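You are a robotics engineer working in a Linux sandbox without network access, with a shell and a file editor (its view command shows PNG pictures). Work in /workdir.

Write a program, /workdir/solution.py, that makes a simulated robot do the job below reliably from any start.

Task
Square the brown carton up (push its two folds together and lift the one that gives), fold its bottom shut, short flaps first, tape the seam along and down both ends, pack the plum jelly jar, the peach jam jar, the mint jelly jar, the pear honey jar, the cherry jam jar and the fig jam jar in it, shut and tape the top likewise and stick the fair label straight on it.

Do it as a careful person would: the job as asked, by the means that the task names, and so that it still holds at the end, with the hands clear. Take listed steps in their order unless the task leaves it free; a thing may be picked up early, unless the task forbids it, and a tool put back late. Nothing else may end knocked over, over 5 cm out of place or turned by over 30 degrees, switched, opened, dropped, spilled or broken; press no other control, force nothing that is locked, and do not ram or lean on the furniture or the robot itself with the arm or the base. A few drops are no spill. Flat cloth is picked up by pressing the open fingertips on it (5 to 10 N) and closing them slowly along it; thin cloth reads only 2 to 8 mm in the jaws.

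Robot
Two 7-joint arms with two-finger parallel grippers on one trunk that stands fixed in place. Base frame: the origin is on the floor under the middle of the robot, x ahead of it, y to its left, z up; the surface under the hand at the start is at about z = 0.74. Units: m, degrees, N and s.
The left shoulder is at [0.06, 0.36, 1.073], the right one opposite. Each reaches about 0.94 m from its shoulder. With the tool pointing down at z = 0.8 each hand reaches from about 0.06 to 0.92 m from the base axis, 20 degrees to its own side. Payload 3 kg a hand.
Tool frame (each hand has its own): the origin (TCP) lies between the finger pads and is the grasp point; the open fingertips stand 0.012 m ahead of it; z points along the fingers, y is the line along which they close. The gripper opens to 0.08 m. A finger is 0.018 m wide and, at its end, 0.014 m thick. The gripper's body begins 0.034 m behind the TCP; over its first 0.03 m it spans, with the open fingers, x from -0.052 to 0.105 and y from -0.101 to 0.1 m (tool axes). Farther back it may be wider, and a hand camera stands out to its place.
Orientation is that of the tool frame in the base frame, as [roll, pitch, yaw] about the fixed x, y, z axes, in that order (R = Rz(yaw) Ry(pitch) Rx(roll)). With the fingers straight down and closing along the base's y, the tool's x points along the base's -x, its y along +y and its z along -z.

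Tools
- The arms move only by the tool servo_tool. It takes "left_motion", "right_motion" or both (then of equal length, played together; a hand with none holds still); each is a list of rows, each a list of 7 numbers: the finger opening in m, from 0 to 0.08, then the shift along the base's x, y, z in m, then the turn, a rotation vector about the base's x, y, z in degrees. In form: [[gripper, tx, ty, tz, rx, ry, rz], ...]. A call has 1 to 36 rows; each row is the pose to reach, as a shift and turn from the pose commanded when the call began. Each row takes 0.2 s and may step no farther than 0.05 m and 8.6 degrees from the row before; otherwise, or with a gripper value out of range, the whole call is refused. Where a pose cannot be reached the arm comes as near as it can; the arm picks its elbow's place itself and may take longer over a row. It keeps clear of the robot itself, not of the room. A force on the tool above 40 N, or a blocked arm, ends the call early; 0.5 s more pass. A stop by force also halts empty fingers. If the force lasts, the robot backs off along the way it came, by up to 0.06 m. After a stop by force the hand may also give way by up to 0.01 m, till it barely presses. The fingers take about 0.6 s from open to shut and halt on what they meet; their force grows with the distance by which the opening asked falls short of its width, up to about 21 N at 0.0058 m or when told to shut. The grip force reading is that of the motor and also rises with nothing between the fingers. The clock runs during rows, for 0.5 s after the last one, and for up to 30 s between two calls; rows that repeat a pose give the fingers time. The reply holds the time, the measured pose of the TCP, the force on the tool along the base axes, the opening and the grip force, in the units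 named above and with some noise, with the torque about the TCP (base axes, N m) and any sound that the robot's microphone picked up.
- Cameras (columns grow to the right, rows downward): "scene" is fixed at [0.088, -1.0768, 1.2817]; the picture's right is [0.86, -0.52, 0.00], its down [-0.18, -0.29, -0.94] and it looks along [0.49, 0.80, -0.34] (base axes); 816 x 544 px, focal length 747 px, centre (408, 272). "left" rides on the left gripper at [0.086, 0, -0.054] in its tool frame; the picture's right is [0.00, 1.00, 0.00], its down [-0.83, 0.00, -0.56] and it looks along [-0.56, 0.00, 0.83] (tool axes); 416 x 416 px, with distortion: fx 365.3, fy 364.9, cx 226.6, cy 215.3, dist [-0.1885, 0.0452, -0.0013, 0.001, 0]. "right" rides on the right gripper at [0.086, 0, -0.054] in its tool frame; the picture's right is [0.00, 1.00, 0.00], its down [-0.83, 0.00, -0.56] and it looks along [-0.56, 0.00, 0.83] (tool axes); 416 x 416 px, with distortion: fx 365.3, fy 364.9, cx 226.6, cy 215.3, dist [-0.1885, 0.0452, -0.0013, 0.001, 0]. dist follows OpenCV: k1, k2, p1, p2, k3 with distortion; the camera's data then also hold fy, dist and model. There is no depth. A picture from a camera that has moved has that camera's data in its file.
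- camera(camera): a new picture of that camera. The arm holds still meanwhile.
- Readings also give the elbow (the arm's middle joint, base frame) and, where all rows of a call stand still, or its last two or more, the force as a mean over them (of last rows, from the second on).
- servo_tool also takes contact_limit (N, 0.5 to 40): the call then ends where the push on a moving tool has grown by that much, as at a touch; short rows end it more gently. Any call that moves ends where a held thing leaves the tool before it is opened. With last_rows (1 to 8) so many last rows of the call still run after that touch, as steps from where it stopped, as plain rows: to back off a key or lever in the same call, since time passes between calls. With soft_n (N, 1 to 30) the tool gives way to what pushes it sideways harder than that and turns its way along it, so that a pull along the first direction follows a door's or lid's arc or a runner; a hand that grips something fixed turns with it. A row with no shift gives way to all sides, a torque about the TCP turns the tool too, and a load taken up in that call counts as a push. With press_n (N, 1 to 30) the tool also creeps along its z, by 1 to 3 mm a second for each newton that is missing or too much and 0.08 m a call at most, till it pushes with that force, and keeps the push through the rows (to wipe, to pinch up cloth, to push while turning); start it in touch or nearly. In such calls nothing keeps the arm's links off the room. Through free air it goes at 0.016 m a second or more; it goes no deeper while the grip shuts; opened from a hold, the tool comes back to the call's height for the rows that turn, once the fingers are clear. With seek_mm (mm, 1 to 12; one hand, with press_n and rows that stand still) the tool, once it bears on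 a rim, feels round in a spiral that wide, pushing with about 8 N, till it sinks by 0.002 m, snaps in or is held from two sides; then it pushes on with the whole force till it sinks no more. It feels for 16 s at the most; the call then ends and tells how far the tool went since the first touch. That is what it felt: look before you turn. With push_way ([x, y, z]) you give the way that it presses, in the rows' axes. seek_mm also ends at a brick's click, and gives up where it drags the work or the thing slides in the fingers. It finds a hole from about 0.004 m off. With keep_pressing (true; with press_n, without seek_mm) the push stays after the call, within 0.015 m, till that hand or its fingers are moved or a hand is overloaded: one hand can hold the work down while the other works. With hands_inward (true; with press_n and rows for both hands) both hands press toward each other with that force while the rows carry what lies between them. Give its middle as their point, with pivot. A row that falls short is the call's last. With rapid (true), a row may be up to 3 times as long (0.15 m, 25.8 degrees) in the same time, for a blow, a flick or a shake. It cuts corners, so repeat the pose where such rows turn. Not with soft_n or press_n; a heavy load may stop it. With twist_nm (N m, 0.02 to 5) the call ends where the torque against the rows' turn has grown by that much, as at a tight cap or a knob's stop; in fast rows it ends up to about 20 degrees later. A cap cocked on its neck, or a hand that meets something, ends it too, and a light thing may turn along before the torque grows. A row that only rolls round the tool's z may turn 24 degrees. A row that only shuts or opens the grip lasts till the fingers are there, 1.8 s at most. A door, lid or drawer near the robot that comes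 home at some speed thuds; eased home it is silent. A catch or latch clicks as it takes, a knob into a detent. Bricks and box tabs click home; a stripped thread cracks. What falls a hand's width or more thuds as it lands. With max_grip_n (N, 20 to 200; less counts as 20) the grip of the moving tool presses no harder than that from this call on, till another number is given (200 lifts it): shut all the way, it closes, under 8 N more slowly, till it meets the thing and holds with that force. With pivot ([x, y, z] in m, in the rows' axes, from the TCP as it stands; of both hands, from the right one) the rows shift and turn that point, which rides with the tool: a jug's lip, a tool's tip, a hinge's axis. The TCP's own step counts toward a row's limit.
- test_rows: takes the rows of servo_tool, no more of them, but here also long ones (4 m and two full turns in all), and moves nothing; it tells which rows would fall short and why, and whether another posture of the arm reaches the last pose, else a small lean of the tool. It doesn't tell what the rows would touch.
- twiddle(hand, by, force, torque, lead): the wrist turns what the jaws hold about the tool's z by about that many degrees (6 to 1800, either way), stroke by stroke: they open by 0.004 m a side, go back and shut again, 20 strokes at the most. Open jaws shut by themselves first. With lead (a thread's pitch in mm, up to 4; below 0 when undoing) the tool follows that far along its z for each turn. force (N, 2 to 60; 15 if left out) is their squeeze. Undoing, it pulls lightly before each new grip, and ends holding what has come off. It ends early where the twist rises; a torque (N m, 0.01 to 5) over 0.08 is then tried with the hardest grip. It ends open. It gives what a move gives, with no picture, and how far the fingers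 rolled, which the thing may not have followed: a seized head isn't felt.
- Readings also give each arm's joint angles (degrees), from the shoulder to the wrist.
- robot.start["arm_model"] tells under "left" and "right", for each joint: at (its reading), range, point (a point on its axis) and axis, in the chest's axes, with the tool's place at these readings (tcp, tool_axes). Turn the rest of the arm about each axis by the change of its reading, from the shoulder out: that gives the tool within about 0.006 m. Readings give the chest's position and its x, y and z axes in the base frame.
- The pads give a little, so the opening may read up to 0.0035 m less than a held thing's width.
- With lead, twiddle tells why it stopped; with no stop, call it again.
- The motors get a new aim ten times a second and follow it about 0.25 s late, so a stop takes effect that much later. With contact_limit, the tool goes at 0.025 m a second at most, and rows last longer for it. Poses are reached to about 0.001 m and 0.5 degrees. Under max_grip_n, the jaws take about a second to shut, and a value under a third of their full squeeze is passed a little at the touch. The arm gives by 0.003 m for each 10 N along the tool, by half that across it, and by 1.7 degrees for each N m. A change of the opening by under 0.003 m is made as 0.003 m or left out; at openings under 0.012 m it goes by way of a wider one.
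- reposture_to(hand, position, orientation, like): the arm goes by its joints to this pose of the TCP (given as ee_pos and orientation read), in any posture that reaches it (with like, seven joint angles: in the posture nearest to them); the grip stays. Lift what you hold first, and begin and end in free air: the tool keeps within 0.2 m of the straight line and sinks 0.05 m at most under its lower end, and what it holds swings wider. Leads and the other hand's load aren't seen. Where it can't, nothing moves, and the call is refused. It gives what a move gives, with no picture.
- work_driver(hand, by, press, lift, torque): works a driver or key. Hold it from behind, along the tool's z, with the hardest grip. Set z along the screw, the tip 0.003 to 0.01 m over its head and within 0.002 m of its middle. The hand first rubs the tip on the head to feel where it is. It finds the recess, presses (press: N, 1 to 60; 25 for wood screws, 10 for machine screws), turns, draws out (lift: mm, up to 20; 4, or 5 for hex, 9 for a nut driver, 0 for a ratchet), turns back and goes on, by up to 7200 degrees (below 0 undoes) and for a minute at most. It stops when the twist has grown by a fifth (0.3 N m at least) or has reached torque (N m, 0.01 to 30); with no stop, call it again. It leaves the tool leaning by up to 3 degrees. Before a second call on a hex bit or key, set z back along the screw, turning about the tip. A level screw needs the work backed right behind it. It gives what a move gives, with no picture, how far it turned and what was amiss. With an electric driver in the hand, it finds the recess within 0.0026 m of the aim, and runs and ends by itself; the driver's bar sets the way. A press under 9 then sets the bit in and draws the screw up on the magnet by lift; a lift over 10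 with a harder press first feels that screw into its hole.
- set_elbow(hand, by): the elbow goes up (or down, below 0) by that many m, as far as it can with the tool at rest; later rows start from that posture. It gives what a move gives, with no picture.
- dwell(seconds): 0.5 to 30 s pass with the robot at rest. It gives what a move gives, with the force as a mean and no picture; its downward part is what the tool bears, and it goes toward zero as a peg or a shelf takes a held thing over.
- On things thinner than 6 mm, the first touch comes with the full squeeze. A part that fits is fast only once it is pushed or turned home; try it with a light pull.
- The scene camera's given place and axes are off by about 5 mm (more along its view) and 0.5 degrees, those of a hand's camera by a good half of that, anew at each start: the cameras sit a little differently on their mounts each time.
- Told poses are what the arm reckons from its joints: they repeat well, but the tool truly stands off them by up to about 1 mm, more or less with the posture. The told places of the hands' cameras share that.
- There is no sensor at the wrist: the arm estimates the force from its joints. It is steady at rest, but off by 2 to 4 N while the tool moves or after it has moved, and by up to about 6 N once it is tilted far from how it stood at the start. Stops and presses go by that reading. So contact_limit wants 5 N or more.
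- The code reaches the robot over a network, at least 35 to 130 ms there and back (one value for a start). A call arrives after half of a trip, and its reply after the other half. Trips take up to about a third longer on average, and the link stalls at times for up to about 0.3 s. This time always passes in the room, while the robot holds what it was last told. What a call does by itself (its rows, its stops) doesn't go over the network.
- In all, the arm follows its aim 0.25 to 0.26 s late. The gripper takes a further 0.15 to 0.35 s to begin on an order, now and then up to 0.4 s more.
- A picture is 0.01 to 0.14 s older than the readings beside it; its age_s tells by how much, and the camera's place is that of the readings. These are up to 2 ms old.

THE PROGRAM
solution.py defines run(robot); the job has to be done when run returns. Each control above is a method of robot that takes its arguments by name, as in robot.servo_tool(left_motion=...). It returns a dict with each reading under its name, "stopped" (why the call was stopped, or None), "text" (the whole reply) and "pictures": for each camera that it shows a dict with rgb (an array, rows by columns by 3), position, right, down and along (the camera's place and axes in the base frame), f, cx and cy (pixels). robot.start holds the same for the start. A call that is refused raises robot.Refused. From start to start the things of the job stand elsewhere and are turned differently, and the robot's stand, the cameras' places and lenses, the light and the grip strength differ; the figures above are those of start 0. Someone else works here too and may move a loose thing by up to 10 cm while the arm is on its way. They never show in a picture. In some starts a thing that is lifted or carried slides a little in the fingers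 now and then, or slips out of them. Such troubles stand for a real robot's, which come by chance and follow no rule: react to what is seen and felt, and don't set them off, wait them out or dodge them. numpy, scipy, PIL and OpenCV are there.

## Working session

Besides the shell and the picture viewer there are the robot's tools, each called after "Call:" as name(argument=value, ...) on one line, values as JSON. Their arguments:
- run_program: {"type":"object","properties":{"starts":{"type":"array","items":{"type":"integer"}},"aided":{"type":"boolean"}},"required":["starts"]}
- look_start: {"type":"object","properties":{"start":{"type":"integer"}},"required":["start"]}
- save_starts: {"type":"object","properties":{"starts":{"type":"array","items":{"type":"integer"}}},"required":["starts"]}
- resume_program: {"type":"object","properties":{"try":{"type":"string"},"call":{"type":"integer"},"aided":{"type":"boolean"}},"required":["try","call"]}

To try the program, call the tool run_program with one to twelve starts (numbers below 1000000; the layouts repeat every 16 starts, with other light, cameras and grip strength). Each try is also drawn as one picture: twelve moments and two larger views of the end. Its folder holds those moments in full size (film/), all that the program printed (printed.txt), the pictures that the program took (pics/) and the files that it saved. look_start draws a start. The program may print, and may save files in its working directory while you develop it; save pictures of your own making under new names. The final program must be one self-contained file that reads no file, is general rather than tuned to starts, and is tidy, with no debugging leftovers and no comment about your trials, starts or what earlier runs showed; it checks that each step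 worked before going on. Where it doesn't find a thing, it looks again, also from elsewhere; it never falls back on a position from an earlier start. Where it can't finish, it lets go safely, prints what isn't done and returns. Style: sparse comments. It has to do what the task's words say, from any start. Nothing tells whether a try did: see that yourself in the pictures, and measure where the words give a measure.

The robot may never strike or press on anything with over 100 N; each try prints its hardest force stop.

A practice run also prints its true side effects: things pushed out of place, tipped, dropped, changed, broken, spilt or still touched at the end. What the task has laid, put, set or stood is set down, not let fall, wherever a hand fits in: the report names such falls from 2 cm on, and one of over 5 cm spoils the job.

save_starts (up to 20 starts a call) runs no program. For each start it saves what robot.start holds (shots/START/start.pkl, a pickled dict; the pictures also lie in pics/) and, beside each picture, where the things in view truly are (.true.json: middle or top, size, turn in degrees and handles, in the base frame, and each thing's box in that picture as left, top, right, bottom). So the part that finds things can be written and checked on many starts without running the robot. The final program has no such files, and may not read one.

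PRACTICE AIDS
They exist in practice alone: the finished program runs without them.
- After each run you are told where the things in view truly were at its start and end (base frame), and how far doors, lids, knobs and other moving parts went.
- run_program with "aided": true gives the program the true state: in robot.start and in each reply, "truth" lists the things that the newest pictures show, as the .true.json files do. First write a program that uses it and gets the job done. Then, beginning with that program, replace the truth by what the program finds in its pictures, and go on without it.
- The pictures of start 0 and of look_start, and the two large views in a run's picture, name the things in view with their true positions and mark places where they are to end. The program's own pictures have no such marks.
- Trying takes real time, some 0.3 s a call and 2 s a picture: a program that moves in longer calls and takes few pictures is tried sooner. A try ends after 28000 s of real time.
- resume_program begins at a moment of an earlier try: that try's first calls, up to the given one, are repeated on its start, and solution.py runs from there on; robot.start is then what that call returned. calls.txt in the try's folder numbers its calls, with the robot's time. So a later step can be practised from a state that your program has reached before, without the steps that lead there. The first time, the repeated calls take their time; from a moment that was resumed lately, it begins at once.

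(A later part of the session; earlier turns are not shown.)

```bash
cd /workdir && wc -l src/*.py && cat src/f_job.py | sed -n 1,420p
```

```text
   69 src/a_geo.py
  151 src/b_see.py
  295 src/c_fit.py
  119 src/d_arms.py
  162 src/e_poses.py
  713 src/f_job.py
 1509 total


# ---------------------------------------------------------------- the job

# Where the carton is worked on (x, y, yaw), chosen so that both arms reach all round it.
FLAT_PLACE = vec(0.70, -0.05, -90)
WORK_PLACE = vec(0.68, -0.10, -8)
LANDING_PLACE = vec(0.68, -0.18, -8)
SHOULDER = {"left": vec(0.06, 0.36), "right": vec(0.06, -0.36)}
ASIDE = {"left": vec(0.58, 0.32, 1.1), "right": vec(0.58, -0.45, 1.1)}
PARKING = {"left": ((0.76, 0.68, 0.60), (0.52, 0.555)), "right": ((0.745, 0.67, 0.595), (-0.72, -0.755))}
EDGE = {"left": (0.16, 0.52), "right": (-0.36, -0.6)}
# Hand, l, n and the hand's yaw for which its fingers fit between the jars.
SLOTS = (("left", 0, -0.038, 90), ("left", 0, 0.038, 90), ("left", -0.056, -0.028, 132),
         ("right", -0.056, 0.028, 228), ("right", 0.056, 0.028, 132), ("right", 0.056, -0.028, 228))
NEUTRAL = {"left": (5, 10, 5, 105, 0, 60, -20), "right": (0, 5, 5, 110, 0, 60, -20)}
FLAP_POSTURE = (67, 31, -25, 121, -125, 51, 74)
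SQUEEZE_POSTURE = {"left": (2, 60, 15, 78, 70, 78, -135), "right": (-25, 40, 28, 119, 92, 60, -158)}
LABEL_POSTURE = (-52, 64, 56, 110, -115, 32, -25)
LYING_SPREAD, STANDING_SPREAD = (0.015, 0.015, 5, 12), (0.015, 0.015, 5, 3, 8, 8, 8, 8)


def need(condition, trouble):
    if not condition:
        raise Failed(trouble)


class Job(Arms):
    def __init__(self, robot):
        super().__init__(robot)
        self.held = {}
        self.lying = self.standing = self.gun = self.gun_home = self.label = self.spots = self.views = None
        self.peeled = self.nipped = False

    def attempt(self, action, *arguments, **options):
        try:
            action(*arguments, **options)
        except (Failed, self.robot.Refused):
            pass

    def holds(self, h):
        return h in self.held and self.opening(h) > 0.001 and not self.grip[h]

    def let_go(self):
        """Puts down what the hands hold and takes them up and away."""
        for h in ("right", "left"):
            self.wait(0.5)
            for _ in range(3):
                if self.holds(h):
                    self.attempt(self.go, h, raised(self.aim[h], 0.1), step=0.03)
                    self.attempt(self.put_down, h, *self.held[h])
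            if self.holds(h):
                self.attempt(self.lower, h, raised(self.aim[h], -0.3), 10)
            self.held.pop(h, None)
            p, R = self.aim[h]
            opening = 0.0 if h == "left" and self.nipped else max(self.grip[h], min(self.opening(h) + 0.015, 0.08))
            self.attempt(self.go, h, (p, R, opening), (p - 0.05 * R[:, 2],))
            self.attempt(self.go, h, raised(self.aim[h], np.clip(1.08 - self.aim[h][0][2], 0, 0.25)))
        for h in HANDS:
            self.attempt(self.reposture, h, (ASIDE[h], DOWN), NEUTRAL[h])

    def put_down(self, h, pose, height, opening, slow=0.02):
        self.go(h, raised(pose, height), raised(pose, slow), step=0.04)
        self.set_down(h, pose, min(height, 0.15), opening, 10)

    def set_down(self, h, pose, height, opening, limit):
        need(self.lower(h, pose, limit) < 0.018, "something is in the way")
        self.go(h, (None, None, opening))
        self.held.pop(h)
        self.go(h, raised(self.aim[h], 0.025), step=0.0125)
        self.go(h, raised(pose, height))

    # ------------------------------------------------------------ looking

    def scan(self, h):
        """Views of the hand's side of the table from more and more places."""
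        for x, y, z in ((0.6, 0.3, 1.16), (0.6, 0.5, 1.16), (0.6, 0.12, 1.16), (0.7, 0.35, 1.1), (0.52, 0.4, 1.1)):
            self.go(h, (vec(x, SIDE[h] * y - 0.05, z), DOWN, 0.08))
            yield self.look(h)

    def search(self, h, finder, name):
        for view in self.scan(h):
            found = finder(view)
            if found is not None:
                return found
        raise Failed(f"the {name} isn't in sight")

    def survey_jars(self, count):
        """Lids of the jars that stand on the table, from left to right."""
        lids, seen = [], []
        for views in zip(*map(self.scan, HANDS)):
            seen += views
            for lid in [lid for view in views for lid in find_lids(view)]:
                inside = self.standing is not None and apart(lid, self.standing) < 0.11
                if not inside and apart(lid, self.label) > 0.05 and all(apart(lid, other) > 0.03 for other in lids):
                    lids.append(lid)
            if len(lids) >= count:
                return sorted(lids, key=lambda lid: -lid[1])
        self.stand_jar(seen, self.fixtures() + [drum(lid, 0.026, 0) for lid in lids])
        raise Failed("a jar had fallen over")

    def see_fallen(self, h, jar, near):
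        for yaw in sorted((180, 130, 230), key=lambda a: abs(cosd(a - jar[2]))):
            p, R = looking_at(vec(*jar[:2], TABLE + 0.026), yaw, 0.3)
            self.go(h, (p - 1.3 * max(apart(p, SHOULDER[h]) - 0.77, 0) * X, R, 0.08))
            seen = find_fallen_jar(self.look(h), near)
            if seen is not None:
                return seen
        raise Failed("the fallen jar isn't in sight")

    def overlook(self, point):
        """Both cameras look at the point from the robot's side, and again from elsewhere if asked."""
        for yaw, distance in ((125, 0.48), (100, 0.55), (145, 0.58)):
            self.both(lambda h: [(*looking_at(point, SIDE[h] * yaw, distance), 0.08)])
            yield [self.look(h) for h in HANDS]

    def see_sleeve(self, *corners):
        middle = vec(0.7, -0.1, TABLE + 0.04) if self.lying is None else Sleeve(self.lying).at(0, -0.05, 0.05)
        for views in self.overlook(middle):
            if corners:
                guesses = [np.r_[self.lying[:3], corner] for corner in corners]
                found = find_carton(views, lying_shape, guesses, LYING_SPREAD)
            else:
                found = find_flat_carton(views)
            if found is not None:
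                self.lying = found
                return Sleeve(found)
        raise Failed("the carton isn't in sight")

    def see_box(self, upright, *flaps):
        """flaps: pairs of angles that the short and the long upper flaps may have."""
        guesses = [np.r_[self.standing[:3], 90, short, short, long, long] for short, long in flaps]
        for views in self.overlook(vec(*self.standing[:2], rim_height(upright) - 0.025)):
            found = find_carton(views, lambda p: standing_shape(p, upright), guesses, STANDING_SPREAD)
            if found is not None:
                self.standing, self.views = found, views
                return Box(found, upright)
        raise Failed("the carton isn't in sight")

    # ------------------------------------------------------------ jars

    def jar_grip(self, h, lid, near):
        """Yaw at which the fingers keep clear of the things near; a far jar is taken with a tilt, by the fingertips."""
        x, y = lid[:2] - SHOULDER[h]
        reach, outward = math.hypot(x, y), math.degrees(math.atan2(y, x))
        need(reach < 0.925, "a jar stands out of reach")
        tilt = np.clip(300 * (reach - 0.765), 0, 42)
        turns = range(-90, 91, 15) if tilt < 8 else range(-30, 31, 15)
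        yaw = max((outward + a for a in turns), key=lambda a: min(
            0.018, *(room(lid + s * heading(a + 90), near) for s in (0.044, -0.044))) - 1e-5 * abs(a - outward))
        return turn(Z, yaw), turn(Y, -tilt) @ DOWN, vec(-np.clip(reach - 0.894, 0, 0.021), 0, -0.007)

    def take_jar(self, h, lid, R, offset):
        back = 0.06 * R[:, 2] * (1, 1, 0)
        self.go(h, (lid + 0.13 * Z - back, R, 0.074), (lid + (0.06 + np.linalg.norm(back)) * Z - back,))
        seen = lid_centre(self.look(h), lid)
        need(seen is not None and apart(seen, lid) < 0.013, "a jar isn't where it was")
        self.go(h, (seen + offset * (1, 1, 0) + 0.022 * Z,), step=0.025)
        self.go(h, (seen + offset,), contact_limit=12)
        width = self.shut(h)
        self.held[h] = ((seen + offset, R), 0.12, 0.074)
        need(0.046 < width < 0.056, "the fingers missed a jar")
        return width

    def fallen_grip(self, h, jar, near):
        """Yaw, tilt and width of the grip, across the jar or by its ends, that is best in reach and clear of things."""
        x, y = SHOULDER[h] - jar[:2]
        grips = []
        for k, width in enumerate((0.051, 0.065) * 2):
            yaw = (jar[2] + 90 * k) % 360
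            tilt = 300 * max(math.hypot(x, y) - 0.765, 0) / max(unit((x, y, 0)) @ heading(yaw), 0.1)
            fingers, body = (min(room(jar + s * heading(yaw + 90), things) for s in (wide, -wide))
                             for wide, things in ((width / 2 + 0.014, near), (0.08, feeder_shape(self.label))))
            merit = min(fingers, 0.012) + 0.1 * min(body, 0.03) - 0.001 * max(tilt - 33, 0) - 1e-6 * abs(yaw - 180)
            if abs(yaw - 180) < 105:
                grips.append((merit, yaw, min(tilt, 33), width))
        return max(grips)[1:]

    def take_fallen(self, h, hold, width):
        self.go(h, (*raised(hold, 0.14), min(width + 0.017, 0.08)), raised(hold, 0.045))
        need(self.lower(h, hold, 12) < 0.008, "something is in the way")
        self.held[h] = (hold, 0.12, width + 0.015)
        need(abs(self.shut(h) - width) < 0.005, "the fingers missed the fallen jar")

    def stand_jar(self, views, near):
        """Lays a fallen jar near the table's edge with its lid to the robot, and tips it up by the lid."""
        jar = next((jar for jar in (find_fallen_jar(view, near) for view in views) if jar is not None), None)
        need(jar is not None, "not all jars are in sight")
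        h = "left" if jar[1] > -0.1 else "right"
        site = max((vec(0.63, y, TABLE + 0.035) for y in np.linspace(*EDGE[h], 13)), key=lambda p: min(
            0.06, *(room(p + s * Y, near) for s in (-0.07, 0, 0.07))) - 0.01 * apart(p, jar))
        for _ in range(4):
            jar = self.see_fallen(h, jar, near)
            if same_place(jar, (*site[:2], 180), 0.015, 15):
                break
            yaw, tilt, width = self.fallen_grip(h, jar, near)
            goal = np.clip((yaw + 180 - jar[2] + 10) % 360 - 10, 90, 270)
            self.take_fallen(h, (vec(*jar[:2], site[2]), lean(heading(yaw), tilt)), width)
            self.go(h, raised(self.aim[h], 0.1), ((self.aim[h][0] + site) / 2 + 0.1 * Z, lean(-X, tilt)))
            self.put_down(h, (site, lean(heading(goal), tilt * (width < 0.06))), 0.1, width + 0.013)
            jar = vec(*site[:2], jar[2] + goal - yaw)
        else:
            raise Failed("the fallen jar doesn't stay where it is laid")
        out = heading(jar[2])
        self.take_fallen(h, (vec(*jar[:2], TABLE + 0.027) + 0.02 * out, lean(out, 33)), 0.051)
        self.go(h, raised(self.aim[h], 0.06))
        self.put_down(h, (vec(0.605, site[1], TABLE + 0.053), lean(out, -52)), 0.04, 0.07)
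        self.go(h, raised(self.aim[h], 0.05), (self.aim[h][0] + 0.15 * Z, DOWN))

    def park_jars(self):
        """Makes room round the carton."""
        self.label = self.search("left", find_label, "label")
        self.gun = self.search("right", find_gun, "tape gun")
        lids = self.survey_jars(6)
        if self.spots is None:
            rows = {h: [[vec(x, y, LID) for x in xs] for y in ys] for h, (xs, ys) in PARKING.items()}
            self.spots = {h: max(rows[h], key=lambda row: min(0.07, *(room(p, self.fixtures()) for p in row))) for h in HANDS}
        self.park("left", lids[:3])
        self.park("right", lids[3:])

    def fixtures(self):
        return feeder_shape(self.label) + gun_shape(self.gun)

    def park(self, h, lids):
        """Moves the jars that are off the hand's parking spots on to free ones; returns where all of them stand."""
        lids = sorted(lids, key=lambda lid: lid[0])
        for k, lid in enumerate(lids):
            if all(apart(lid, spot) > 0.015 for spot in self.spots[h]):
                others = [drum(other, 0.026, 0) for other in lids if other is not lid]
                yaw, R, offset = self.jar_grip(h, lid, self.fixtures() + others)
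                self.take_jar(h, lid, yaw @ R, yaw @ offset)
                lids[k] = max(self.spots[h], key=lambda spot: min(room(spot, others), 0.04))
                self.go(h, raised(self.aim[h], 0.1))
                self.put_down(h, (lids[k] + offset + 0.0005 * Z, R), 0.1, 0.074)
        return lids

    def calibrate(self):
        """Finds how the hand cameras sit by looking at the parked jars from several sides."""
        sightings = {h: [] for h in HANDS}
        for yaw, distance in ((180, 0.22), (110, 0.24), (120, 0.45), (180, 0.45), (230, 0.42), (235, 0.24)):
            self.both(lambda h: [(*looking_at(self.spots[h][1], SIDE[h] * yaw, distance), 0.08)])
            for h in HANDS:
                view = self.look(h)
                seen = [lid_centre(view, spot) for spot in self.spots[h]]
                sightings[h] += [(view, k, view.project(lid)) for k, lid in enumerate(seen) if lid is not None]
        self.both(lambda h: [raised(self.aim[h], 0.1), (ASIDE[h], DOWN)])
        for h in HANDS:
            self.reposture(h, self.aim[h], NEUTRAL[h])
            need(len(sightings[h]) >= 10, "the parked jars aren't in sight")
            self.mount[h], misfit = camera_mount(sightings[h], self.spots[h])
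            need(misfit < 5, "the views of the parked jars don't agree")

    def empty_slots(self):
        box = self.see_box(True, (-60, -65))
        self.both(lambda h: [(ASIDE[h], DOWN)])
        return box, [slot for slot in SLOTS if all(lid_centre(view, box.lid(*slot[1:3])) is None for view in self.views)]

    def pack(self):
        box, slots = self.empty_slots()
        for lid, (h, l, n, yaw) in zip(self.name_jars(slots), slots):
            other = HANDS[h == "left"]
            if apart(self.aim[other][0], box.origin) < 0.33:
                self.go(other, (ASIDE[other], DOWN))
            width = self.take_jar(h, lid, DOWN, -0.003 * Z)
            self.go(h, raised(self.aim[h], 0.15))
            place = box.lid(l, n) - 0.003 * Z, tool(-Z, heading(box.yaw + yaw))
            self.put_down(h, place, 0.15, width + 0.007, slow=0.075)
        need(not self.empty_slots()[1], "not all jars stand in the carton")

    def name_jars(self, slots):
        """Lids of the jars that are still to pack in the order of the list, each hand's by their colours."""
        lids, ordered = self.survey_jars(len(slots)), []
        for h, jams in zip(HANDS, (JAMS[:3], JAMS[3:])):
            own = self.park(h, lids[len(ordered):][:sum(slot[0] == h for slot in slots)])
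            if len(own) > 1:
                self.go(h, looking_at(np.mean(own, 0) - 0.03 * Z, SIDE[h] * 120, 0.3))
                view = self.look(h)
                colours = np.array([jam_colour(view, lid) for lid in own])
                order = min(permutations(range(len(own))), key=lambda o: np.sum((colours[list(o)] - jams[-len(own):]) ** 2))
                own = [own[k] for k in order]
            ordered += own
        return ordered

    # ------------------------------------------------------------ squaring up

    def slide_flat(self):
        """Both hands press on the flat carton and slide it to where they reach its folds."""
        for press in (0.003, 0.003, 0.004, 0.005, 0.005):
            sleeve = self.see_sleeve()
            if same_place(self.lying, FLAT_PLACE, 0.012, 4):
                return sleeve
            way = [Sleeve(p) for p in np.linspace(self.lying, np.r_[FLAT_PLACE, 2], 7)]
            self.both(lambda h: [sleeve.on_flat(h, -0.15), sleeve.on_flat(h, -0.02)])
            self.both(lambda h: [sleeve.on_flat(h, -0.004)], step=0.008)
            self.both(lambda h: [sleeve.on_flat(h, press)], step=0.0015)
            self.both(lambda h: [place.on_flat(h, press) for place in way[1:]], step=0.008, deg=3)
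            self.both(lambda h: [way[-1].on_flat(h, -0.1)])
            self.lying = np.r_[FLAT_PLACE, 2]
        raise Failed("the flat carton doesn't slide")

    def open_folds(self, sleeve):
        def folds(gap, up=0.0):
            return {"left": [raised(sleeve.left_fold(gap), up)], "right": [raised(sleeve.right_fold(gap), up)]}

        self.move(folds(0.01, 0.1))
        self.move(folds(0.006, 0.012), step=0.025)
        self.move(folds(0.005), step=0.002)
        self.move(folds(-0.005), step=0.003)
        lifts = ((3, 6), (6, 6), (12, 6), (20, 10), (30, 20), (40, 28), (50, 36), (60, 44))
        self.move({"left": [sleeve.left_fold(-0.0075, tilt) for _, tilt in lifts],
                   "right": [sleeve.right_fold(-0.0075, corner) for corner, _ in lifts]}, step=0.005, deg=4)
        self.wait(2)
        self.go("right", *[sleeve.right_fold(0.0004 * (60 - a) - 0.0075, a) for a in (50, 40, 30, 20)], step=0.015)
        clear = sleeve.right_fold(0.025, 20)
        self.move({"left": [raised(sleeve.left_fold(0.008, 44), 0.01), raised(sleeve.left_fold(0.03, 20), 0.2)],
                   "right": [clear, raised(clear, 0.15)]})

    def overbend(self, sleeve, seconds):
        """Bends the corners well past square, since the card springs back."""
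        waiting = sleeve.at(-0.17, 0.12, 0.22), turn(Y, -20) @ DOWN, 0.07
        beside = sleeve.right_wall(sleeve.corner - 3, 0.012)
        self.move({"left": [waiting], "right": [raised(beside, 0.2)]})
        self.move({"left": [sleeve.lower_flap(0.04, 0.03), sleeve.lower_flap(0, 0.005)], "right": [beside]}, step=0.035)
        self.go("left", sleeve.lower_flap(0, -0.006), step=0.004)
        self.go("right", *map(sleeve.right_wall, sweep(sleeve.corner, 135.5, 5)))
        self.wait(seconds)
        self.go("right", *map(sleeve.right_wall, sweep(135.5, 63, 5)), raised(sleeve.right_wall(63, 0.01), 0.12))
        self.go("left", sleeve.lower_flap(0, 0.01), sleeve.lower_flap(0.06, 0.04), step=0.02)
        self.go("left", waiting)

    def square(self):
        if self.lying is None or self.see_sleeve(2, 25, 90, 50, 70).corner < 12:
            self.open_folds(self.slide_flat())
            need(self.see_sleeve(25, 2, 40).corner >= 12, "the folds didn't give")
        for seconds in (12, 18, 25):
            if self.lying[3] > 87:
                return
            self.overbend(Sleeve(self.lying), seconds)
            self.see_sleeve(90, 70)
        need(self.lying[3] > 84, "the carton springs back from square")

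    def has_stood_up(self):
        """After a mishap the tube may lie or stand."""
        views = next(self.overlook(vec(*WORK_PLACE[:2], TABLE + 0.09)))
        lying = find_carton(views, lying_shape, [self.lying], LYING_SPREAD)
        standing = find_carton(views, standing_shape, [np.r_[WORK_PLACE, 90, 0, 0, 0, 0]], STANDING_SPREAD)
        if standing is None or (lying is not None and overlap(views, lying_shape(lying)) > overlap(views, standing_shape(standing))):
            return False
        self.standing = standing
        return True

    def stand_up(self):
        """Stands the tube on its top flaps, so that the bottom can be shut from above."""
        if self.standing is not None and self.has_stood_up():
            return
        sleeve = self.see_sleeve(90)
        hold, goal = sleeve.upper_flap(), Box(WORK_PLACE, False).pinch()
        ready = hold[0] - 0.1 * hold[1][:, 2], hold[1]
        self.move({"left": [(vec(0.48, 0.18, 1.1), turn(Y, -30) @ DOWN, 0.06)],
                   "right": [looking_at(sleeve.at(0, -0.02, 0.06), -100, 0.55)]})
        self.reposture("left", raised(ready, 0.18), FLAP_POSTURE)
        self.go("left", ready, step=0.03)
        seen = find_carton([self.look("right")], lying_shape, [self.lying], LYING_SPREAD)
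        need(seen is None or same_place(seen, self.lying, 0.008, 3), "the carton isn't where it was")
        self.move({"left": [hold], "right": [(ASIDE["right"], DOWN)]}, step=0.03)
        self.carry_by_flap([raised(hold[:2], 0.125), raised(goal, 0.06)], goal)
        self.reposture("left", looking_at(goal[0] - 0.08 * Z, 125, 0.48), NEUTRAL["left"])
        need(self.has_stood_up(), "the carton doesn't stand")

    def carry_by_flap(self, way, goal):
        need(0.001 < self.shut("left") < 0.007, "the fingers missed the flap")
        self.held["left"], self.standing = (goal, 0.06, 0.05), WORK_PLACE
        self.go("left", *way, raised(goal, 0.015), step=0.018, deg=5)
        self.set_down("left", goal, 0.09, 0.05, 7)

    def settle(self, upright, *flaps):
        """Lifts the carton to the work place by a flap that still stands up, if it is off it."""
        for _ in range(4):
            box = self.see_box(upright, *flaps)
            if same_place(self.standing, WORK_PLACE, 0.009, 3) or abs(self.standing[6]) > 12:
                return box
            hold, goal = box.pinch(0.05), Box(WORK_PLACE, upright).pinch()
            self.move({"left": [raised(hold, 0.08)], "right": [(ASIDE["right"], DOWN)]})
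            self.go("left", hold, step=0.025)
            self.carry_by_flap([raised(hold[:2], 0.015)], goal)
        raise Failed("the carton doesn't stay at the work place")

    # ------------------------------------------------------------ flaps

    def fold_short(self):
        box = self.settle(False, (0, 0), (90, 0))
        self.both(lambda h: [raised(box.push_short(h, 0, 0.01), 0.04)])
        self.both(lambda h: [box.push_short(h, 0, 0.01)] + [box.push_short(h, a) for a in sweep(0, 120)], step=0.015)
        self.both(lambda h: [(vec(*self.aim[h][0][:2], box.origin[2] - 0.038),)], step=0.004)
        self.wait(9)
        # The pads would drag the carton up by a flap that hangs down, so they first give way along its arc.
        self.both(lambda h: [(self.aim[h][0] + 0.015 * SIDE[h] * box.l + 0.01 * Z,)], step=0.004)
        self.both(lambda h: [raised(self.aim[h], 0.105)], step=0.02)
        self.see_box(False, (90, 0), (0, 0))
        need(min(self.standing[4:6]) > 65, "the short flaps have sprung back")

    def fold_long(self):
        box = self.settle(False, (90, 0), (90, 50))
        self.both(lambda h: [raised(box.push_long(h, 0, 0.01), 0.07), box.push_long(h, 0, 0.01)])
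        self.both(lambda h: [box.push_long(h, a) for a in sweep(0, 84)], step=0.015, contact_limit=16)
        self.both(lambda h: [box.push_long(h, 92)], step=0.004)
        self.wait(7)
        self.both(lambda h: [box.push_long(h, a) for a in sweep(92, 45)] + [raised(box.push_long(h, 45, 0.01), 0.1)])
        self.see_box(False, (90, 50), (90, 0))
        need(min(self.standing[6:]) > 28, "the long flaps have sprung back")

    def bottom_is_up(self):
        box = self.see_box(False, (90, 90))
        seam = np.vstack([view.along(box.at(-0.09, 0, 0), box.at(0.09, 0, 0)) for view in self.views])
        return (is_tape(seam) & (seam[:, 0] > 0.75)).mean() > 0.5

    def turn_over(self):
        """Both hands squeeze the long walls and roll the carton end over end."""
        if not self.bottom_is_up():
            return
```

```bash
cd /workdir && sed -n 420,713p src/f_job.py
```

```text
            return
        box, goal = Box(self.standing, False), Box(LANDING_PLACE, True)
        low, high = 0.1, 0.17
        end = HIGH + FLAP + BOARD / 2 - low
        for h in HANDS:
            self.go(h, (box.at(-0.03, 0.2 * SIDE[h], 0.2),))
            self.reposture(h, box.squeeze(h, 0, 0.34, 0.08), SQUEEZE_POSTURE[h])
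        self.both(lambda h: [box.squeeze(h, 0, low + 0.01, 0.04), box.squeeze(h, 0, low, 0.008)], step=0.03)
        self.both(lambda h: [box.squeeze(h, 0, low, -0.004)], step=0.003)
        self.both(lambda h: [box.squeeze(h, 0, high, -0.004)], step=0.015)
        self.both(lambda h: [box.squeeze(h, roll, high, -0.004) for roll in sweep(0, 180, 6)])
        self.both(lambda h: [goal.squeeze(h, 180, z, -0.004) for z in (0.15, end + 0.012)], step=0.015, deg=3)
        self.both(lambda h: [goal.squeeze(h, 180, end + 0.001, -0.004), goal.squeeze(h, 180, end + 0.003, 0.007)], step=0.004)
        self.both(lambda h: [goal.squeeze(h, 180, end + 0.05, 0.015), goal.squeeze(h, 180, 0.32, 0.08)], step=0.035)
        self.standing = LANDING_PLACE
        for h in HANDS:
            self.reposture(h, looking_at(goal.origin, SIDE[h] * 125, 0.48), NEUTRAL[h])
        need(not self.bottom_is_up(), "the carton hasn't turned over")

    def spread_flaps(self):
        """Bends the top flaps outward, out of the hands' way."""
        box = self.settle(True, (0, 0), (0, -65), (-60, -65))
        for pose, angle in ((box.spread_long, -118), (box.spread_short, -110)):
            self.both(lambda h: [raised(pose(h, 0, 0.008), 0.07)])
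            self.both(lambda h: [pose(h, 0, 0.008)] + [pose(h, a) for a in sweep(0, angle)], step=0.018)
            self.wait(6)
            self.both(lambda h: [pose(h, a) for a in sweep(angle, -55, 10)] + [raised(pose(h, -55), 0.12)])
        self.see_box(True, (-60, -65), (0, -65), (0, 0))
        need(max(self.standing[4:]) < -40, "the top flaps don't stay open")

    def shut_top(self):
        """The left hand keeps both short flaps down until the first long flap lies over them."""
        box = self.see_box(True, (-60, -65), (55, -65), (80, 38))
        if min(self.standing[6:]) > 28:
            return
        start = min(*self.standing[4:6], 0) - 2
        self.both(lambda h: [raised(box.pull_short(h, start, 0.012), 0.12)])
        self.both(lambda h: [box.pull_short(h, start, 0.012)], step=0.02)
        self.both(lambda h: [box.pull_short(h, a) for a in sweep(start, 40)], step=0.015)
        self.move({"left": [box.pull_short("left", max(a - 28, 40)) for a in sweep(40, 126)],
                   "right": [box.pull_short("right", min(a, 97)) for a in sweep(40, 126)]}, step=0.015)
        for h, angle, reached in (("right", self.standing[7] - 2, 65), ("left", self.standing[6] - 2, -24)):
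            p, out, beside = self.aim[h][0], SIDE[h] * box.n, box.push_long(h, angle, 0.014)
            self.go(h, (p + 0.03 * Z + 0.012 * out,), (p + 0.09 * Z + 0.08 * out,), raised(beside, 0.08), beside)
            self.go(h, *[box.push_long(h, a) for a in sweep(angle, reached)], step=0.015)
        self.go("right", *[box.push_long("right", a) for a in sweep(65, 91)], step=0.015)
        self.go("left", *[box.push_long("left", a) for a in sweep(-24, 90)], step=0.015)
        self.wait(7)
        self.both(lambda h: [box.push_long(h, a) for a in sweep(90, 34, 14)] + [raised(box.push_long(h, 34, 0.02), 0.08)])
        self.see_box(True, (80, 38), (55, 0), (55, -65))
        need(min(self.standing[6:]) > 28, "the top flaps have sprung back")

    # ------------------------------------------------------------ tape

    def turn_gun_over(self):
        """Lifts it by the handle's end until it hangs in a light grip, and lays it down on its other side."""
        ahead, way = heading(self.gun[2]), heading(-40)
        hold = vec(*self.gun[:2], TABLE + 0.022) - 0.063 * ahead, lean(-ahead, 0)
        self.go("right", (*raised(hold, 0.2), 0.05), raised(hold, 0.04))
        need(self.lower("right", hold, 12) < 0.008, "something is in the way")
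        self.go("right", (None, None, 0.0), max_grip_n=20)
        need(0.019 < self.opening("right") < 0.025, "the fingers missed the gun's handle")
        arc = [(vec(0.56, -0.4, TABLE + 0.028) + 0.31 * (1 - cosd(a)) * way + 0.26 * sind(a) * Z, lean(way, -15 - a / 3))
               for a in sweep(90, 0)]
        self.go("right", (hold[0] + 0.15 * Z + 0.03 * ahead,), (hold[0] + 0.31 * Z + 0.1 * ahead,), step=0.025)
        self.go("right", (vec(0.7, -0.5, TABLE + 0.32), lean(-X, 0)), (None, lean(way, 0)), raised(arc[0], 0.03), step=0.03)
        self.go("right", *arc, step=0.02)
        self.go("right", (None, None, 0.05), max_grip_n=200)
        self.go("right", raised(arc[-1], 0.15), (ASIDE["right"], DOWN))

    def hover_over_gun(self):
        for _ in range(4):
            if self.gun[4] < 0:
                self.turn_gun_over()
                self.gun = self.search("right", find_gun, "tape gun")
                continue
            above = gun_hold(self.gun)[0]
            self.go("right", (above + 0.25 * Z, turn(Z, self.gun[2]) @ DOWN, 0.04), (above + 0.17 * Z,))
            expected, seen = self.gun, find_gun(self.look("right"))
            self.gun = self.search("right", find_gun, "tape gun") if seen is None else seen
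            if seen is not None and same_place(seen, expected, 0.004, 2):
                return
        raise Failed("the tape gun isn't seen clearly")

    def take_gun(self):
        self.hover_over_gun()
        hold = gun_hold(self.gun)
        self.go("right", raised(hold, 0.04))
        self.go("right", hold, step=0.005, contact_limit=15)
        need(0.019 < self.shut("right") < 0.025, "the fingers missed the gun's handle")
        if self.gun_home is None:
            self.gun_home = self.gun
        self.gun = self.gun_home
        self.held["right"] = (raised(gun_hold(self.gun), 0.001), 0.15, 0.038)
        self.go("right", raised(hold, 0.15), step=0.03)

    def put_gun_back(self):
        if not self.holds("right"):
            self.take_gun()
        self.put_down("right", *self.held["right"])
        self.gun_home = None

    def press_until(self, sound, pose, depths, box, limit):
        """Presses the gun on an end wall, step by step, until the sound comes or the push has grown to the limit."""
        before = self.force("right")
        for depth in depths:
            self.go("right", pose(depth), step=0.005)
            if sound in self.heard or abs((self.force("right") - before) @ box.l) > limit:
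                return depth
        return None

    def is_taped(self, box):
        """Looks along the seam from both ends."""
        for h, way, yaw in (("left", -1, 160), ("right", 1, -30)):
            before = self.aim[h]
            self.go(h, looking_at(box.at(way * HALF_L, 0, -0.01), box.yaw + yaw, 0.185))
            view = self.look(h)
            self.go(h, before)
            seam = [view.along(box.at(0, n, 0), box.at(way * 0.104, n, 0)) for n in (-0.012, 0.012)]
            wall = view.along(box.at(way * HALF_L, 0, -0.002), box.at(way * HALF_L, 0, -0.038))
            if min(is_tape(line).mean() for line in seam + [wall]) < 0.9:
                return False
        return True

    def tape(self, upright):
        for strip in range(3):
            box = self.see_box(upright, (90, 90), (90, 55), (80, 38))
            if (strip or min(self.standing[6:]) > 65) and self.is_taped(box):
                break
            need(strip < 2, "the tape doesn't cover the seam and both ends")
            self.lay_tape(box)
        if self.gun_home is not None:
            self.put_gun_back()

    def lay_tape(self, box):
        end, top, first, low = HALF_L + ROLLER, BOARD / 2 + ROLLER, -0.034, -0.04
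        self.move({"left": [raised(box.clamp(30), 0.08)], "right": [(ASIDE["right"], DOWN)]})
        self.go("left", box.clamp(30, -0.008), step=0.025)
        for angle in (45, 60, 75):
            self.go("left", box.clamp(angle), step=0.005)
        self.go("left", box.clamp(90), box.clamp(90, 0.006), step=0.004)
        self.take_gun()

        self.go("right", box.roller(end + 0.02, 0.09, 14), step=0.04, deg=7)
        self.go("right", box.roller(end + 0.01, 0, 14), box.roller(end + 0.007, first, 14), step=0.02)
        depth = self.press_until("rip", lambda d: box.roller(end - d, first, 14), np.arange(0.002, 0.024, 0.003), box, 8)
        need(depth is not None, "the tape doesn't take on the far end")
        self.go("right", *[box.roller(end - depth - 0.003, z, swing) for z, swing in ((first, 14), (low, 14), (-0.006, 16))],
                step=0.005)
        self.go("right", box.roller(end - 0.002, -0.004, 14), box.roller(end - 0.002, top + 0.006, 14),
                box.roller(0.096, top + 0.006, 5), step=0.005, deg=4)
        hanging = self.force("right")[2]
        self.go("right", box.roller(0.096, top - 0.003, 5), step=0.003)
        top += np.clip((self.force("right")[2] - hanging - 13) / 2500, -0.006, 0.006)
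        self.go("right", box.roller(0.05, top - 0.003, 0), step=0.008)
        need(self.opening("right") < 0.0245, "the gun has turned in the fingers")

        self.go("left", raised(self.aim["left"], 0.03), box.steady(0.03), box.steady(0.004))
        self.go("left", box.steady(-0.007), step=0.004)
        self.go("right", *[box.roller(l, top - 0.003, swing) for l, swing in ((0, 0), (-0.05, 5), (-0.09, 15), (-0.105, 20))],
                step=0.008, deg=3)
        self.go("right", box.roller(-0.106, top + 0.005, 22), box.roller(-end - 0.008, top + 0.002, 45),
                box.roller(-end - 0.008, -0.008, 76), step=0.008, deg=5)
        self.go("left", box.steady(-0.007, 8), deg=5)
        depth = self.press_until("rip", lambda d: box.roller(d - end, -0.008, 76), np.arange(-0.002, 0.017, 0.003), box, 4.5)
        need(depth is not None, "the tape doesn't take on the near end")
        self.go("right", box.roller(depth + 0.003 - end, low, 76), step=0.004)
        self.go("right", box.roller(depth - 0.003 - end, low, 60), box.roller(depth - 0.003 - end, low, 40), deg=4)
        if "snap" not in self.heard:
            self.press_until("snap", lambda d: box.roller(depth + d - end, low, 38), np.arange(-0.001, 0.014, 0.002), box, 9)
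        self.go("right", box.roller(-end - 0.03, low, 40), step=0.01)
        p, R = box.roller(-end - 0.03, 0, 34)
        self.go("right", (p - 0.13 * box.n, R), (vec(0.52, -0.4, box.origin[2] + 0.24),), step=0.03)
        self.go("left", box.steady(0.03, 8), box.steady(0.16, 8))
        self.put_gun_back()

    # ------------------------------------------------------------ label

    def peel_label(self):
        self.both(lambda h: [looking_at(vec(*self.label[:2], LABEL_Z), 180, 0.26) if h == "left" else (ASIDE[h], DOWN)])
        seen = find_label(self.look("left"))
        if seen is None and self.peeled:
            return
        self.label = self.search("left", find_label, "label") if seen is None else seen
        ahead, self.peeled = heading(self.label[2]), True

        def at(along, up, pitch, opening=None):
            return nip(vec(*self.label[:2], LABEL_Z + up) + along * ahead, ahead, pitch, opening)

        self.go("left", (at(-0.1, 0.24, 40)[0], None, 0.03))
        self.reposture("left", at(-0.04, 0.17, 40), LABEL_POSTURE)
        self.go("left", at(-0.08, 0.07, 40), step=0.03)
        self.go("left", at(-0.063, 0.019, 40), at(-0.032, -0.003, 40), at(-0.032, 0.012, 40), step=0.012)
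        self.shut("left")
        self.nipped = True
        self.go("left", at(-0.033, 0.018, 42), at(-0.03, 0.03, 45), at(-0.018, 0.058, 45), step=0.005)
        self.go("left", at(-0.023, 0.1, 45), step=0.01)
        self.go("left", at(-0.04, 0.14, 45))

    def held_label(self, box):
        """How the label sits in the left hand, as the right camera sees it over the carton."""
        hover = nip(box.at(-0.009, LABEL_N, 0.087), box.l, 40, 0.0)
        if angle_between(self.aim["left"][1], hover[1]) > 60:
            self.reposture("left", raised(hover, 0.15), LABEL_POSTURE)
        self.go("left", raised(hover, 0.035), hover, step=0.03, deg=6)
        for yaw in (-70, -50):
            self.go("right", (*looking_at(box.at(0.02, LABEL_N, 0.055), box.yaw + yaw, 0.25), 0.08))
            seat = best_fit([self.look("right")], lambda p: held_label_shape(p, self.pose("left")),
                            [(0, 0, 0, 8), (0.012, 0, 15, 8), (0.012, 0, -15, 8)], (0.01, 0.008, 10, 3), 0.55, paperness)
            if seat is not None:
                return seat
        return None

    def lay_label(self, box, seat):
        """Lays it far end first; the right hand holds it down while the left finger comes off the glue."""
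        def at(along, up, opening=None):
            p, R, _ = nip(box.at(along, LABEL_N, BOARD / 2 + up), box.l, 40)
            straight = R @ turn(Y, -seat[2])
            return p - 0.002 * R[:, 2] - straight @ vec(seat[1], 0, max(seat[0], -0.004)), straight, opening

        self.go("left", at(-0.009, 0.08), at(-0.009, 0.07))
        self.go("left", at(-0.015, 0.055), at(-0.022, 0.042), at(-0.028, 0.029), at(-0.031, 0.019), step=0.005)
        self.go("right", box.pin_label(0.1), box.pin_label(0.02))
        self.go("right", box.pin_label(-0.0035), step=0.004)
        self.nipped = False
        self.go("left", at(-0.031, 0.022, 0.008), (), ())
        self.go("left", at(-0.047, 0.027), at(-0.066, 0.034), step=0.004)
        self.move({"left": [at(-0.09, 0.1), at(-0.09, 0.2)], "right": [box.pin_label(0.06), (ASIDE["right"], DOWN)]})
        self.reposture("left", (ASIDE["left"], DOWN), NEUTRAL["left"])

    def laid_label(self, box):
        for yaw, distance in ((180, 0.28), (230, 0.34)):
            self.go("right", (*looking_at(box.at(0, LABEL_N, 0), box.yaw + yaw, distance), 0.08))
            label = find_label(self.look("right"), box.origin[2] + BOARD / 2)
            if label is not None and apart(label, box.origin) < 0.1:
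                return label
        return None

    def stick_label(self):
        box, label = Box(self.standing, True), None
        if not self.nipped:
            box = self.see_box(True, (90, 90))
            self.both(lambda h: [(ASIDE[h], DOWN)])
            label = self.laid_label(box) if self.peeled else None
            if label is None:
                self.peel_label()
        if label is None:
            seat = self.held_label(box)
            self.nipped = seat is not None
            need(self.nipped, "the label isn't in the fingers")
            self.lay_label(box, seat)
            label = self.laid_label(box)
            need(label is not None, "the label isn't on the carton")
        self.press_label(label, box.origin[2] + BOARD / 2)
        need(abs(label[2] - box.yaw) < 4, "the label is askew")

    def press_label(self, label, top):
        for opening in (0.04, 0.0):
            presses = [(vec(*label[:2], top + 0.012) + along * heading(label[2]), turn(Z, label[2]) @ DOWN, opening)
                       for along in (0.0375, 0.0125, -0.0125, -0.0375)]
            self.go("right", raised(presses[0], 0.02), (), ())
            self.go("right", *[raised(press, z) for press in presses for z in (0.008, -0.0035, -0.0035, -0.0035, 0.008)], step=0.007)
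        self.go("right", raised(self.aim["right"], 0.1), (ASIDE["right"], DOWN, 0.08))


# What is done, how, and how often it may be tried.
STEPS = (("making room round the carton", Job.park_jars, 12),
         ("checking the hand cameras", Job.calibrate, 3),
         ("squaring the carton", Job.square, 4),
         ("standing it bottom up", Job.stand_up, 5),
         ("folding the short bottom flaps", Job.fold_short, 4),
         ("folding the long bottom flaps", Job.fold_long, 3),
         ("taping the bottom", lambda job: job.tape(False), 5),
         ("turning the carton over", Job.turn_over, 3),
         ("opening the top", Job.spread_flaps, 4),
         ("packing the jars", Job.pack, 12),
         ("shutting the top", Job.shut_top, 3),
         ("taping the top", lambda job: job.tape(True), 5),
         ("sticking the label on", Job.stick_label, 4))


def run(robot):
    job = Job(robot)
    for number, (name, step, tries) in enumerate(STEPS):
        for _ in range(tries):
            try:
                step(job)
                break
            except (Failed, robot.Refused) as trouble:
                print(f"Trouble in {name}: {trouble}")
                job.let_go()
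        else:
            print("Not done: " + ", ".join(entry[0] for entry in STEPS[number:]))
            return
```

```bash
cd /workdir && cat src/a_geo.py src/d_arms.py src/e_poses.py
```

```text
"""Erects, packs, tapes and labels the carton."""
import math
from itertools import permutations, product

import cv2
import numpy as np
from scipy.optimize import least_squares
from scipy.spatial.transform import Rotation

X, Y, Z = np.eye(3)
HANDS = ("left", "right")
SIDE = {"left": 1, "right": -1}
TABLE = 0.74
BOARD = 0.0035
LONG, SHORT, HIGH, FLAP = 0.21, 0.145, 0.091, 0.074
HALF_L, HALF_N = LONG / 2 + BOARD, SHORT / 2 + BOARD
LID = TABLE + 0.065
LABEL_Z = TABLE + 0.075


class Failed(Exception):
    pass


def vec(*a):
    return np.array(a, float)


def unit(v):
    return np.asarray(v, float) / np.linalg.norm(v)


def sind(a):
    return math.sin(math.radians(a))


def cosd(a):
    return math.cos(math.radians(a))


def turn(axis, deg):
    return Rotation.from_rotvec(unit(axis) * math.radians(deg)).as_matrix()


def heading(deg):
    return vec(cosd(deg), sind(deg), 0)


def angle_between(A, B):
    return math.degrees(Rotation.from_matrix(A @ B.T).magnitude())


def apart(p, q):
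    return math.hypot(p[0] - q[0], p[1] - q[1])


def same_place(p, q, distance, deg):
    """p and q begin with x, y and yaw."""
    return apart(p, q) < distance and abs(p[2] - q[2]) < deg


def tool(z, x):
    """Tool axes with the fingers along z and the camera on the side of x."""
    z = unit(z)
    x = unit(x - z * (z @ x))
    return np.column_stack([x, np.cross(z, x), z])


DOWN = tool(-Z, -X)


# ---------------------------------------------------------------- moving
# A pose is (position, axes, opening); an item that is None or left out stays as it is.


def raised(pose, by):
    return (pose[0] + by * Z, *pose[1:])


def sweep(start, end, by=7.0):
    return np.linspace(start, end, math.ceil(abs(end - start) / by) + 1)[1:]


def lean(out, deg):
    """Fingers down, with the wrist leaning to the side where the camera is."""
    return tool(-Z * cosd(deg) - out * sind(deg), out)


def touch(point, R, normal, opening, side=None):
    """Pose whose fingertips, or only the one on the given side, lie against a face at the point."""
    y = 0.0 if side is None else np.sign(R[:, 1] @ side) * (opening / 2 + 0.007)
    wide = opening / 2 + 0.014 if side is None else 0.007
    stand_off = 0.009 * abs(R[:, 0] @ normal) + wide * abs(R[:, 1] @ normal)
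    return point + stand_off * normal - R @ vec(0, y, 0.012), R, opening


def looking_at(point, yaw, distance):
    """Fingers down, with the camera looking at the point from the direction yaw."""
    R = tool(-Z, heading(yaw))
    return point + R @ (distance * vec(0.562, 0, -0.827) - vec(0.086, 0, -0.054)), R


class Arms:
    def __init__(self, robot):
        self.robot, self.state, self.heard = robot, robot.start, ""
        self.aim = {h: self.pose(h) for h in HANDS}
        self.grip = {h: float(np.clip(self.opening(h), 0, 0.08)) for h in HANDS}
        self.gain = dict.fromkeys(HANDS)
        self.mount = {h: np.zeros(6) for h in HANDS}

    def pose(self, h):
        axes = Rotation.from_euler("xyz", self.state[h + "_orientation"], degrees=True).as_matrix()
        return np.array(self.state[h + "_ee_pos"], float), axes

    def force(self, h):
        return np.array(self.state[h + "_ft_force"], float)

    def opening(self, h):
        return self.state[h + "_opening"]

    def trace(self, ways, step, deg):
        """Small steps through the poses, in time with each other for both hands."""
        paths = {h: [(*self.aim[h], self.grip[h])] for h in ways}
        for k in range(max(map(len, ways.values()))):
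            legs = {}
            for h, way in ways.items():
                start, asked = paths[h][-1], (*way[min(k, len(way) - 1)], None, None, None)
                legs[h] = start, [old if new is None else new for old, new in zip(start, asked)]
            count = math.ceil(max(max(np.linalg.norm(b[0] - a[0]) / step, angle_between(b[1], a[1]) / deg, 1)
                                  for a, b in legs.values()))
            for h, (a, b) in legs.items():
                spin = Rotation.from_matrix(b[1] @ a[1].T).as_rotvec()
                paths[h] += [(a[0] + (b[0] - a[0]) * t, Rotation.from_rotvec(spin * t).as_matrix() @ a[1], b[2])
                             for t in np.linspace(0, 1, count + 1)[1:]]
        return {h: path[1:] for h, path in paths.items()}

    def rows(self, paths):
        return {h + "_motion": [[float(g), *map(float, p - self.aim[h][0]),
                                 *map(float, Rotation.from_matrix(R @ self.aim[h][1].T).as_rotvec(degrees=True))]
                                for p, R, g in path] for h, path in paths.items()}

    def move(self, ways, step=0.045, deg=8.0, **options):
        paths, self.heard = self.trace(ways, step, deg), ""
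        for first in range(0, max(map(len, paths.values())), 36):
            part = {h: path[first:first + 36] for h, path in paths.items()}
            self.state = self.robot.servo_tool(**self.rows(part), **options)
            lines = self.state["text"].split("\n")
            self.heard += "".join(line for line in lines if "heard" in line)
            trouble = self.state["stopped"] or next((line for line in lines if "out of reach" in line), None)
            for h, path in part.items():
                self.aim[h], self.grip[h] = self.pose(h) if trouble else path[-1][:2], path[-1][2]
            if trouble:
                raise Failed(trouble)

    def lower(self, h, pose, limit):
        """Goes slowly to the pose, or until the load is set down; returns how far above the pose it ends."""
        try:
            self.go(h, pose, step=0.004, contact_limit=limit)
        except Failed as stop:
            if "as much as was asked" not in str(stop):
                raise
        return self.aim[h][0][2] - pose[0][2]

    def go(self, h, *way, **options):
        self.move({h: way}, **options)

    def both(self, way, **options):
        self.move({h: way(h) for h in HANDS}, **options)

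    def shut(self, h):
        self.go(h, (None, None, 0.0))
        return self.opening(h)

    def wait(self, seconds):
        self.state = self.robot.dwell(seconds=seconds)

    def reposture(self, h, pose, like):
        angles = Rotation.from_matrix(pose[1]).as_euler("xyz", degrees=True)
        self.state = self.robot.reposture_to(hand=h, position=pose[0].tolist(), orientation=angles.tolist(),
                                             like=[float(q) for q in like])
        self.aim[h] = self.pose(h)
        if np.linalg.norm(self.aim[h][0] - pose[0]) > 0.02:
            raise Failed("the arm didn't reach its new posture")

    def look(self, h):
        view = View(self.robot.camera(camera=h)["pictures"][h], self.gain[h], self.mount[h])
        self.gain[h] = view.gain
        return view


# ---------------------------------------------------------------- poses on the carton

ROLLER = 0.012
GUN_GRIP = vec(0.033, 0, -0.004)
GUN_ROLLER = vec(0.208, -0.034, 0)
# The gun is gripped at the tilt at which its handle rests against the hand, so that it cannot sag.
GUN_TILT = 16
LABEL_N = 0.034


def pinch(hinge, along, out, bend, opening=None):
    """Pose that holds a long flap by its faces; it runs from the hinge along, and faces out."""
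    z = -(along * cosd(bend) + out * sind(bend))
    y = out * cosd(bend) - along * sind(bend)
    return hinge - 0.055 * z, np.column_stack([np.cross(y, z), y, z]), opening


def nip(tips, ahead, pitch, opening=None):
    """Pose with one finger above the other, pointing ahead and down to the given point."""
    z, y = ahead * cosd(pitch) - Z * sind(pitch), Z * cosd(pitch) + ahead * sind(pitch)
    return tips - 0.012 * z, np.column_stack([np.cross(y, z), y, z]), opening


def gun_hold(gun):
    yaw = turn(Z, gun[2])
    return vec(*gun[:2], TABLE + 0.024) + GUN_GRIP[0] * yaw[:, 0], yaw @ turn(Y, 0.5 - GUN_TILT) @ DOWN


class Sleeve:
    """The carton lying on a long wall: x runs through it, away from the robot, and y to the left fold."""

    def __init__(self, p):
        self.origin, self.axes, self.corner = vec(p[0], p[1], TABLE), turn(Z, p[2] + 90), p[3]

    def at(self, x, y, z):
        return self.origin + self.axes @ vec(x, y, z)

    def edge(self, point, R, opening):
        """Pose with the camera-side edge of the fingertips at the point."""
        return point - self.axes @ R @ vec(0.009, 0, 0.012), self.axes @ R, opening

    def on_flat(self, h, press):
        y, z = (0.06, 0.0086) if h == "left" else (-0.2, 0.0121)
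        return touch(self.at(0, y, z - press), lean(SIDE[h] * self.axes[:, 1], 0), Z, 0.08)

    def fold(self, h, y, z, tilt):
        inward = -SIDE[h] * Y
        return self.edge(self.at(0, y, z), tool(inward * sind(tilt) - Z * cosd(tilt), inward), 0.04)

    def left_fold(self, gap, tilt=6):
        return self.fold("left", LONG / 2 + gap, 0.0006 + 0.018 * sind(tilt), tilt)

    def right_fold(self, gap, corner=1):
        return self.fold("right", -LONG / 2 - SHORT * cosd(corner) - gap, BOARD + SHORT * sind(corner), 12)

    def right_wall(self, corner, gap=0.0):
        up, out = vec(-cosd(corner), sind(corner)), vec(-sind(corner), -cosd(corner))
        below = -up if corner > 78 else vec(sind(12), -cosd(12))
        y, z = vec(-LONG / 2 - gap, BOARD) + SHORT * up + BOARD * out + 0.015 * below
        return self.fold("right", y, z, 12)

    def lower_flap(self, back, above):
        tip = self.at(-HIGH / 2 - FLAP + 0.007 - back, -0.03, BOARD + above)
        return self.edge(tip, turn(Y, -58) @ DOWN, 0.07)

    def upper_flap(self):
        hinge = self.at(-HIGH / 2, -SHORT * cosd(self.corner), 1.5 * BOARD + SHORT * sind(self.corner))
        return pinch(hinge, -self.axes[:, 0], Z, 8, 0.06)


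class Box:
    """The standing carton: l runs along its seam, away from the robot, n to the left, z up from its rim.

    A flap's angle is 0 when it stands straight up and 90 when it is shut."""

    def __init__(self, p, upright):
        self.origin, self.yaw = vec(p[0], p[1], rim_height(upright)), p[2]
        self.l, self.n = heading(p[2]), heading(p[2] + 90)

    def at(self, l, n, z):
        return self.origin + l * self.l + n * self.n + z * Z

    def flap(self, out, angle, r, off):
        """A point r from the hinge and off the middle of the board, and the flap's outward normal."""
        half, drop = (HALF_N, 0) if abs(out @ self.n) > 0.5 else (HALF_L, 0.004)
        normal = out * cosd(angle) + Z * sind(angle)
        hinge = self.at(0, 0, -drop) + (half - BOARD / 2) * out
        return hinge + r * (Z * cosd(angle) - out * sind(angle)) + off * normal, normal

    def lid(self, l, n):
        """Middle of the lid of a packed jar; towards the ends it stands on the short flaps."""
        return vec(*self.at(l, n, 0)[:2], LID + BOARD + (0.004 if l else 0))

    def pinch(self, opening=None):
        return pinch(self.at(0, HALF_N - BOARD / 2, 0), Z, self.n, 2, opening)

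    def push_short(self, h, angle, gap=0.0):
        out = -SIDE[h] * self.l
        r = np.interp(angle, (0, 50, 90, 130), (0.052, 0.042, 0.028, 0.026))
        R = turn(np.cross(Z, out), np.interp(angle, (0, 60), (-10, 8))) @ lean(SIDE[h] * self.n, 10)
        point, normal = self.flap(out, angle, r, BOARD / 2 + gap)
        return touch(point, R, normal, 0.08, -out)

    def pull_short(self, h, angle, gap=0.0):
        """The outer finger takes a spread short flap by its edge, then by its face, near the hand's own side."""
        out, aside = -SIDE[h] * self.l, SIDE[h] * self.n
        R, opening = lean(aside, 15), 0.08
        if h == "right":
            R, opening = turn(self.n, np.interp(angle, (-60, 20), (-6, 0))) @ R, 0.045
        if angle < 0:
            edge = self.flap(out, angle, FLAP, BOARD / 2)[0]
            return touch(edge + 0.013 * R[:, 2] + gap * out + 0.048 * aside, R, out, opening, out)
        point, normal = self.flap(out, angle, 0.061, BOARD / 2 + gap)
        return touch(point + 0.048 * aside, R, normal, opening, out)

    def push_long(self, h, angle, gap=0.0):
        out, tilt = SIDE[h] * self.n, max(24, 18 + 0.15 * angle)
        R = lean(out, tilt)
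        if angle < -tilt:
            edge = self.flap(out, angle, FLAP, BOARD / 2)[0]
            return touch(edge + 0.024 * R[:, 2] + gap * R[:, 0], R, R[:, 0], 0.06)
        point, normal = self.flap(out, angle, 0.05, BOARD / 2 + gap)
        return touch(point, R, normal, 0.06)

    def spread_long(self, h, angle, gap=0.0):
        out = SIDE[h] * self.n
        point, normal = self.flap(out, angle, 0.054, -BOARD / 2 - gap - 0.004 * (angle > -5))
        return touch(point, lean(out, 10), -normal, 0.06)

    def spread_short(self, h, angle, gap=0.0):
        out = -SIDE[h] * self.l
        R, opening = lean(SIDE[h] * self.n, 12), 0.06
        if h == "right":
            R, opening = turn(self.n, np.interp(angle, (-45, 0), (-12, -3))) @ R, 0.036
        point, normal = self.flap(out, angle, 0.05, -BOARD / 2 - gap)
        return touch(point, R, -normal, opening, -out)

    def clamp(self, angle, press=0.0):
        """One fingertip on each long flap near the robot's end; the jaws close along the flaps' arcs."""
        point = self.flap(self.n, angle, 0.056, BOARD / 2)[0] - self.origin
        opening = np.clip(2 * point @ self.n, 0.03, 0.08)
        return touch(self.at(-0.072, 0, point[2] - press), lean(-self.l, 12), Z, opening)

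    def steady(self, above, tilt=38):
        return touch(self.at(0.03, 0.056, BOARD / 2 + above), lean(self.n, tilt), Z, 0.07)

    def pin_label(self, above):
        return touch(self.at(0.038, LABEL_N, BOARD / 2 + above), lean(self.l, 18), Z, 0.03)

    def roller(self, l, z, swing):
        """Pose of the hand that holds the gun's roller there; at swing 0 the gun hangs straight down."""
        x, across = self.l * sind(swing) - Z * cosd(swing), -self.n
        gun = np.column_stack([x, np.cross(across, x), across])
        return self.at(l, 0, z) + gun @ (GUN_GRIP - GUN_ROLLER), gun @ turn(Y, -GUN_TILT) @ DOWN

    def squeeze(self, h, roll, height, gap):
        """The fingertips on a long wall, rolled about the axis across the carton."""
        out, tilt = SIDE[h] * self.n, 9 * cosd(roll)
        R = turn(self.n, roll) @ tool(-out * cosd(tilt) - Z * sind(tilt), -Z)
        return touch(vec(*self.origin[:2], TABLE + height) + (HALF_N + gap) * out, R, out, 0.08)
```

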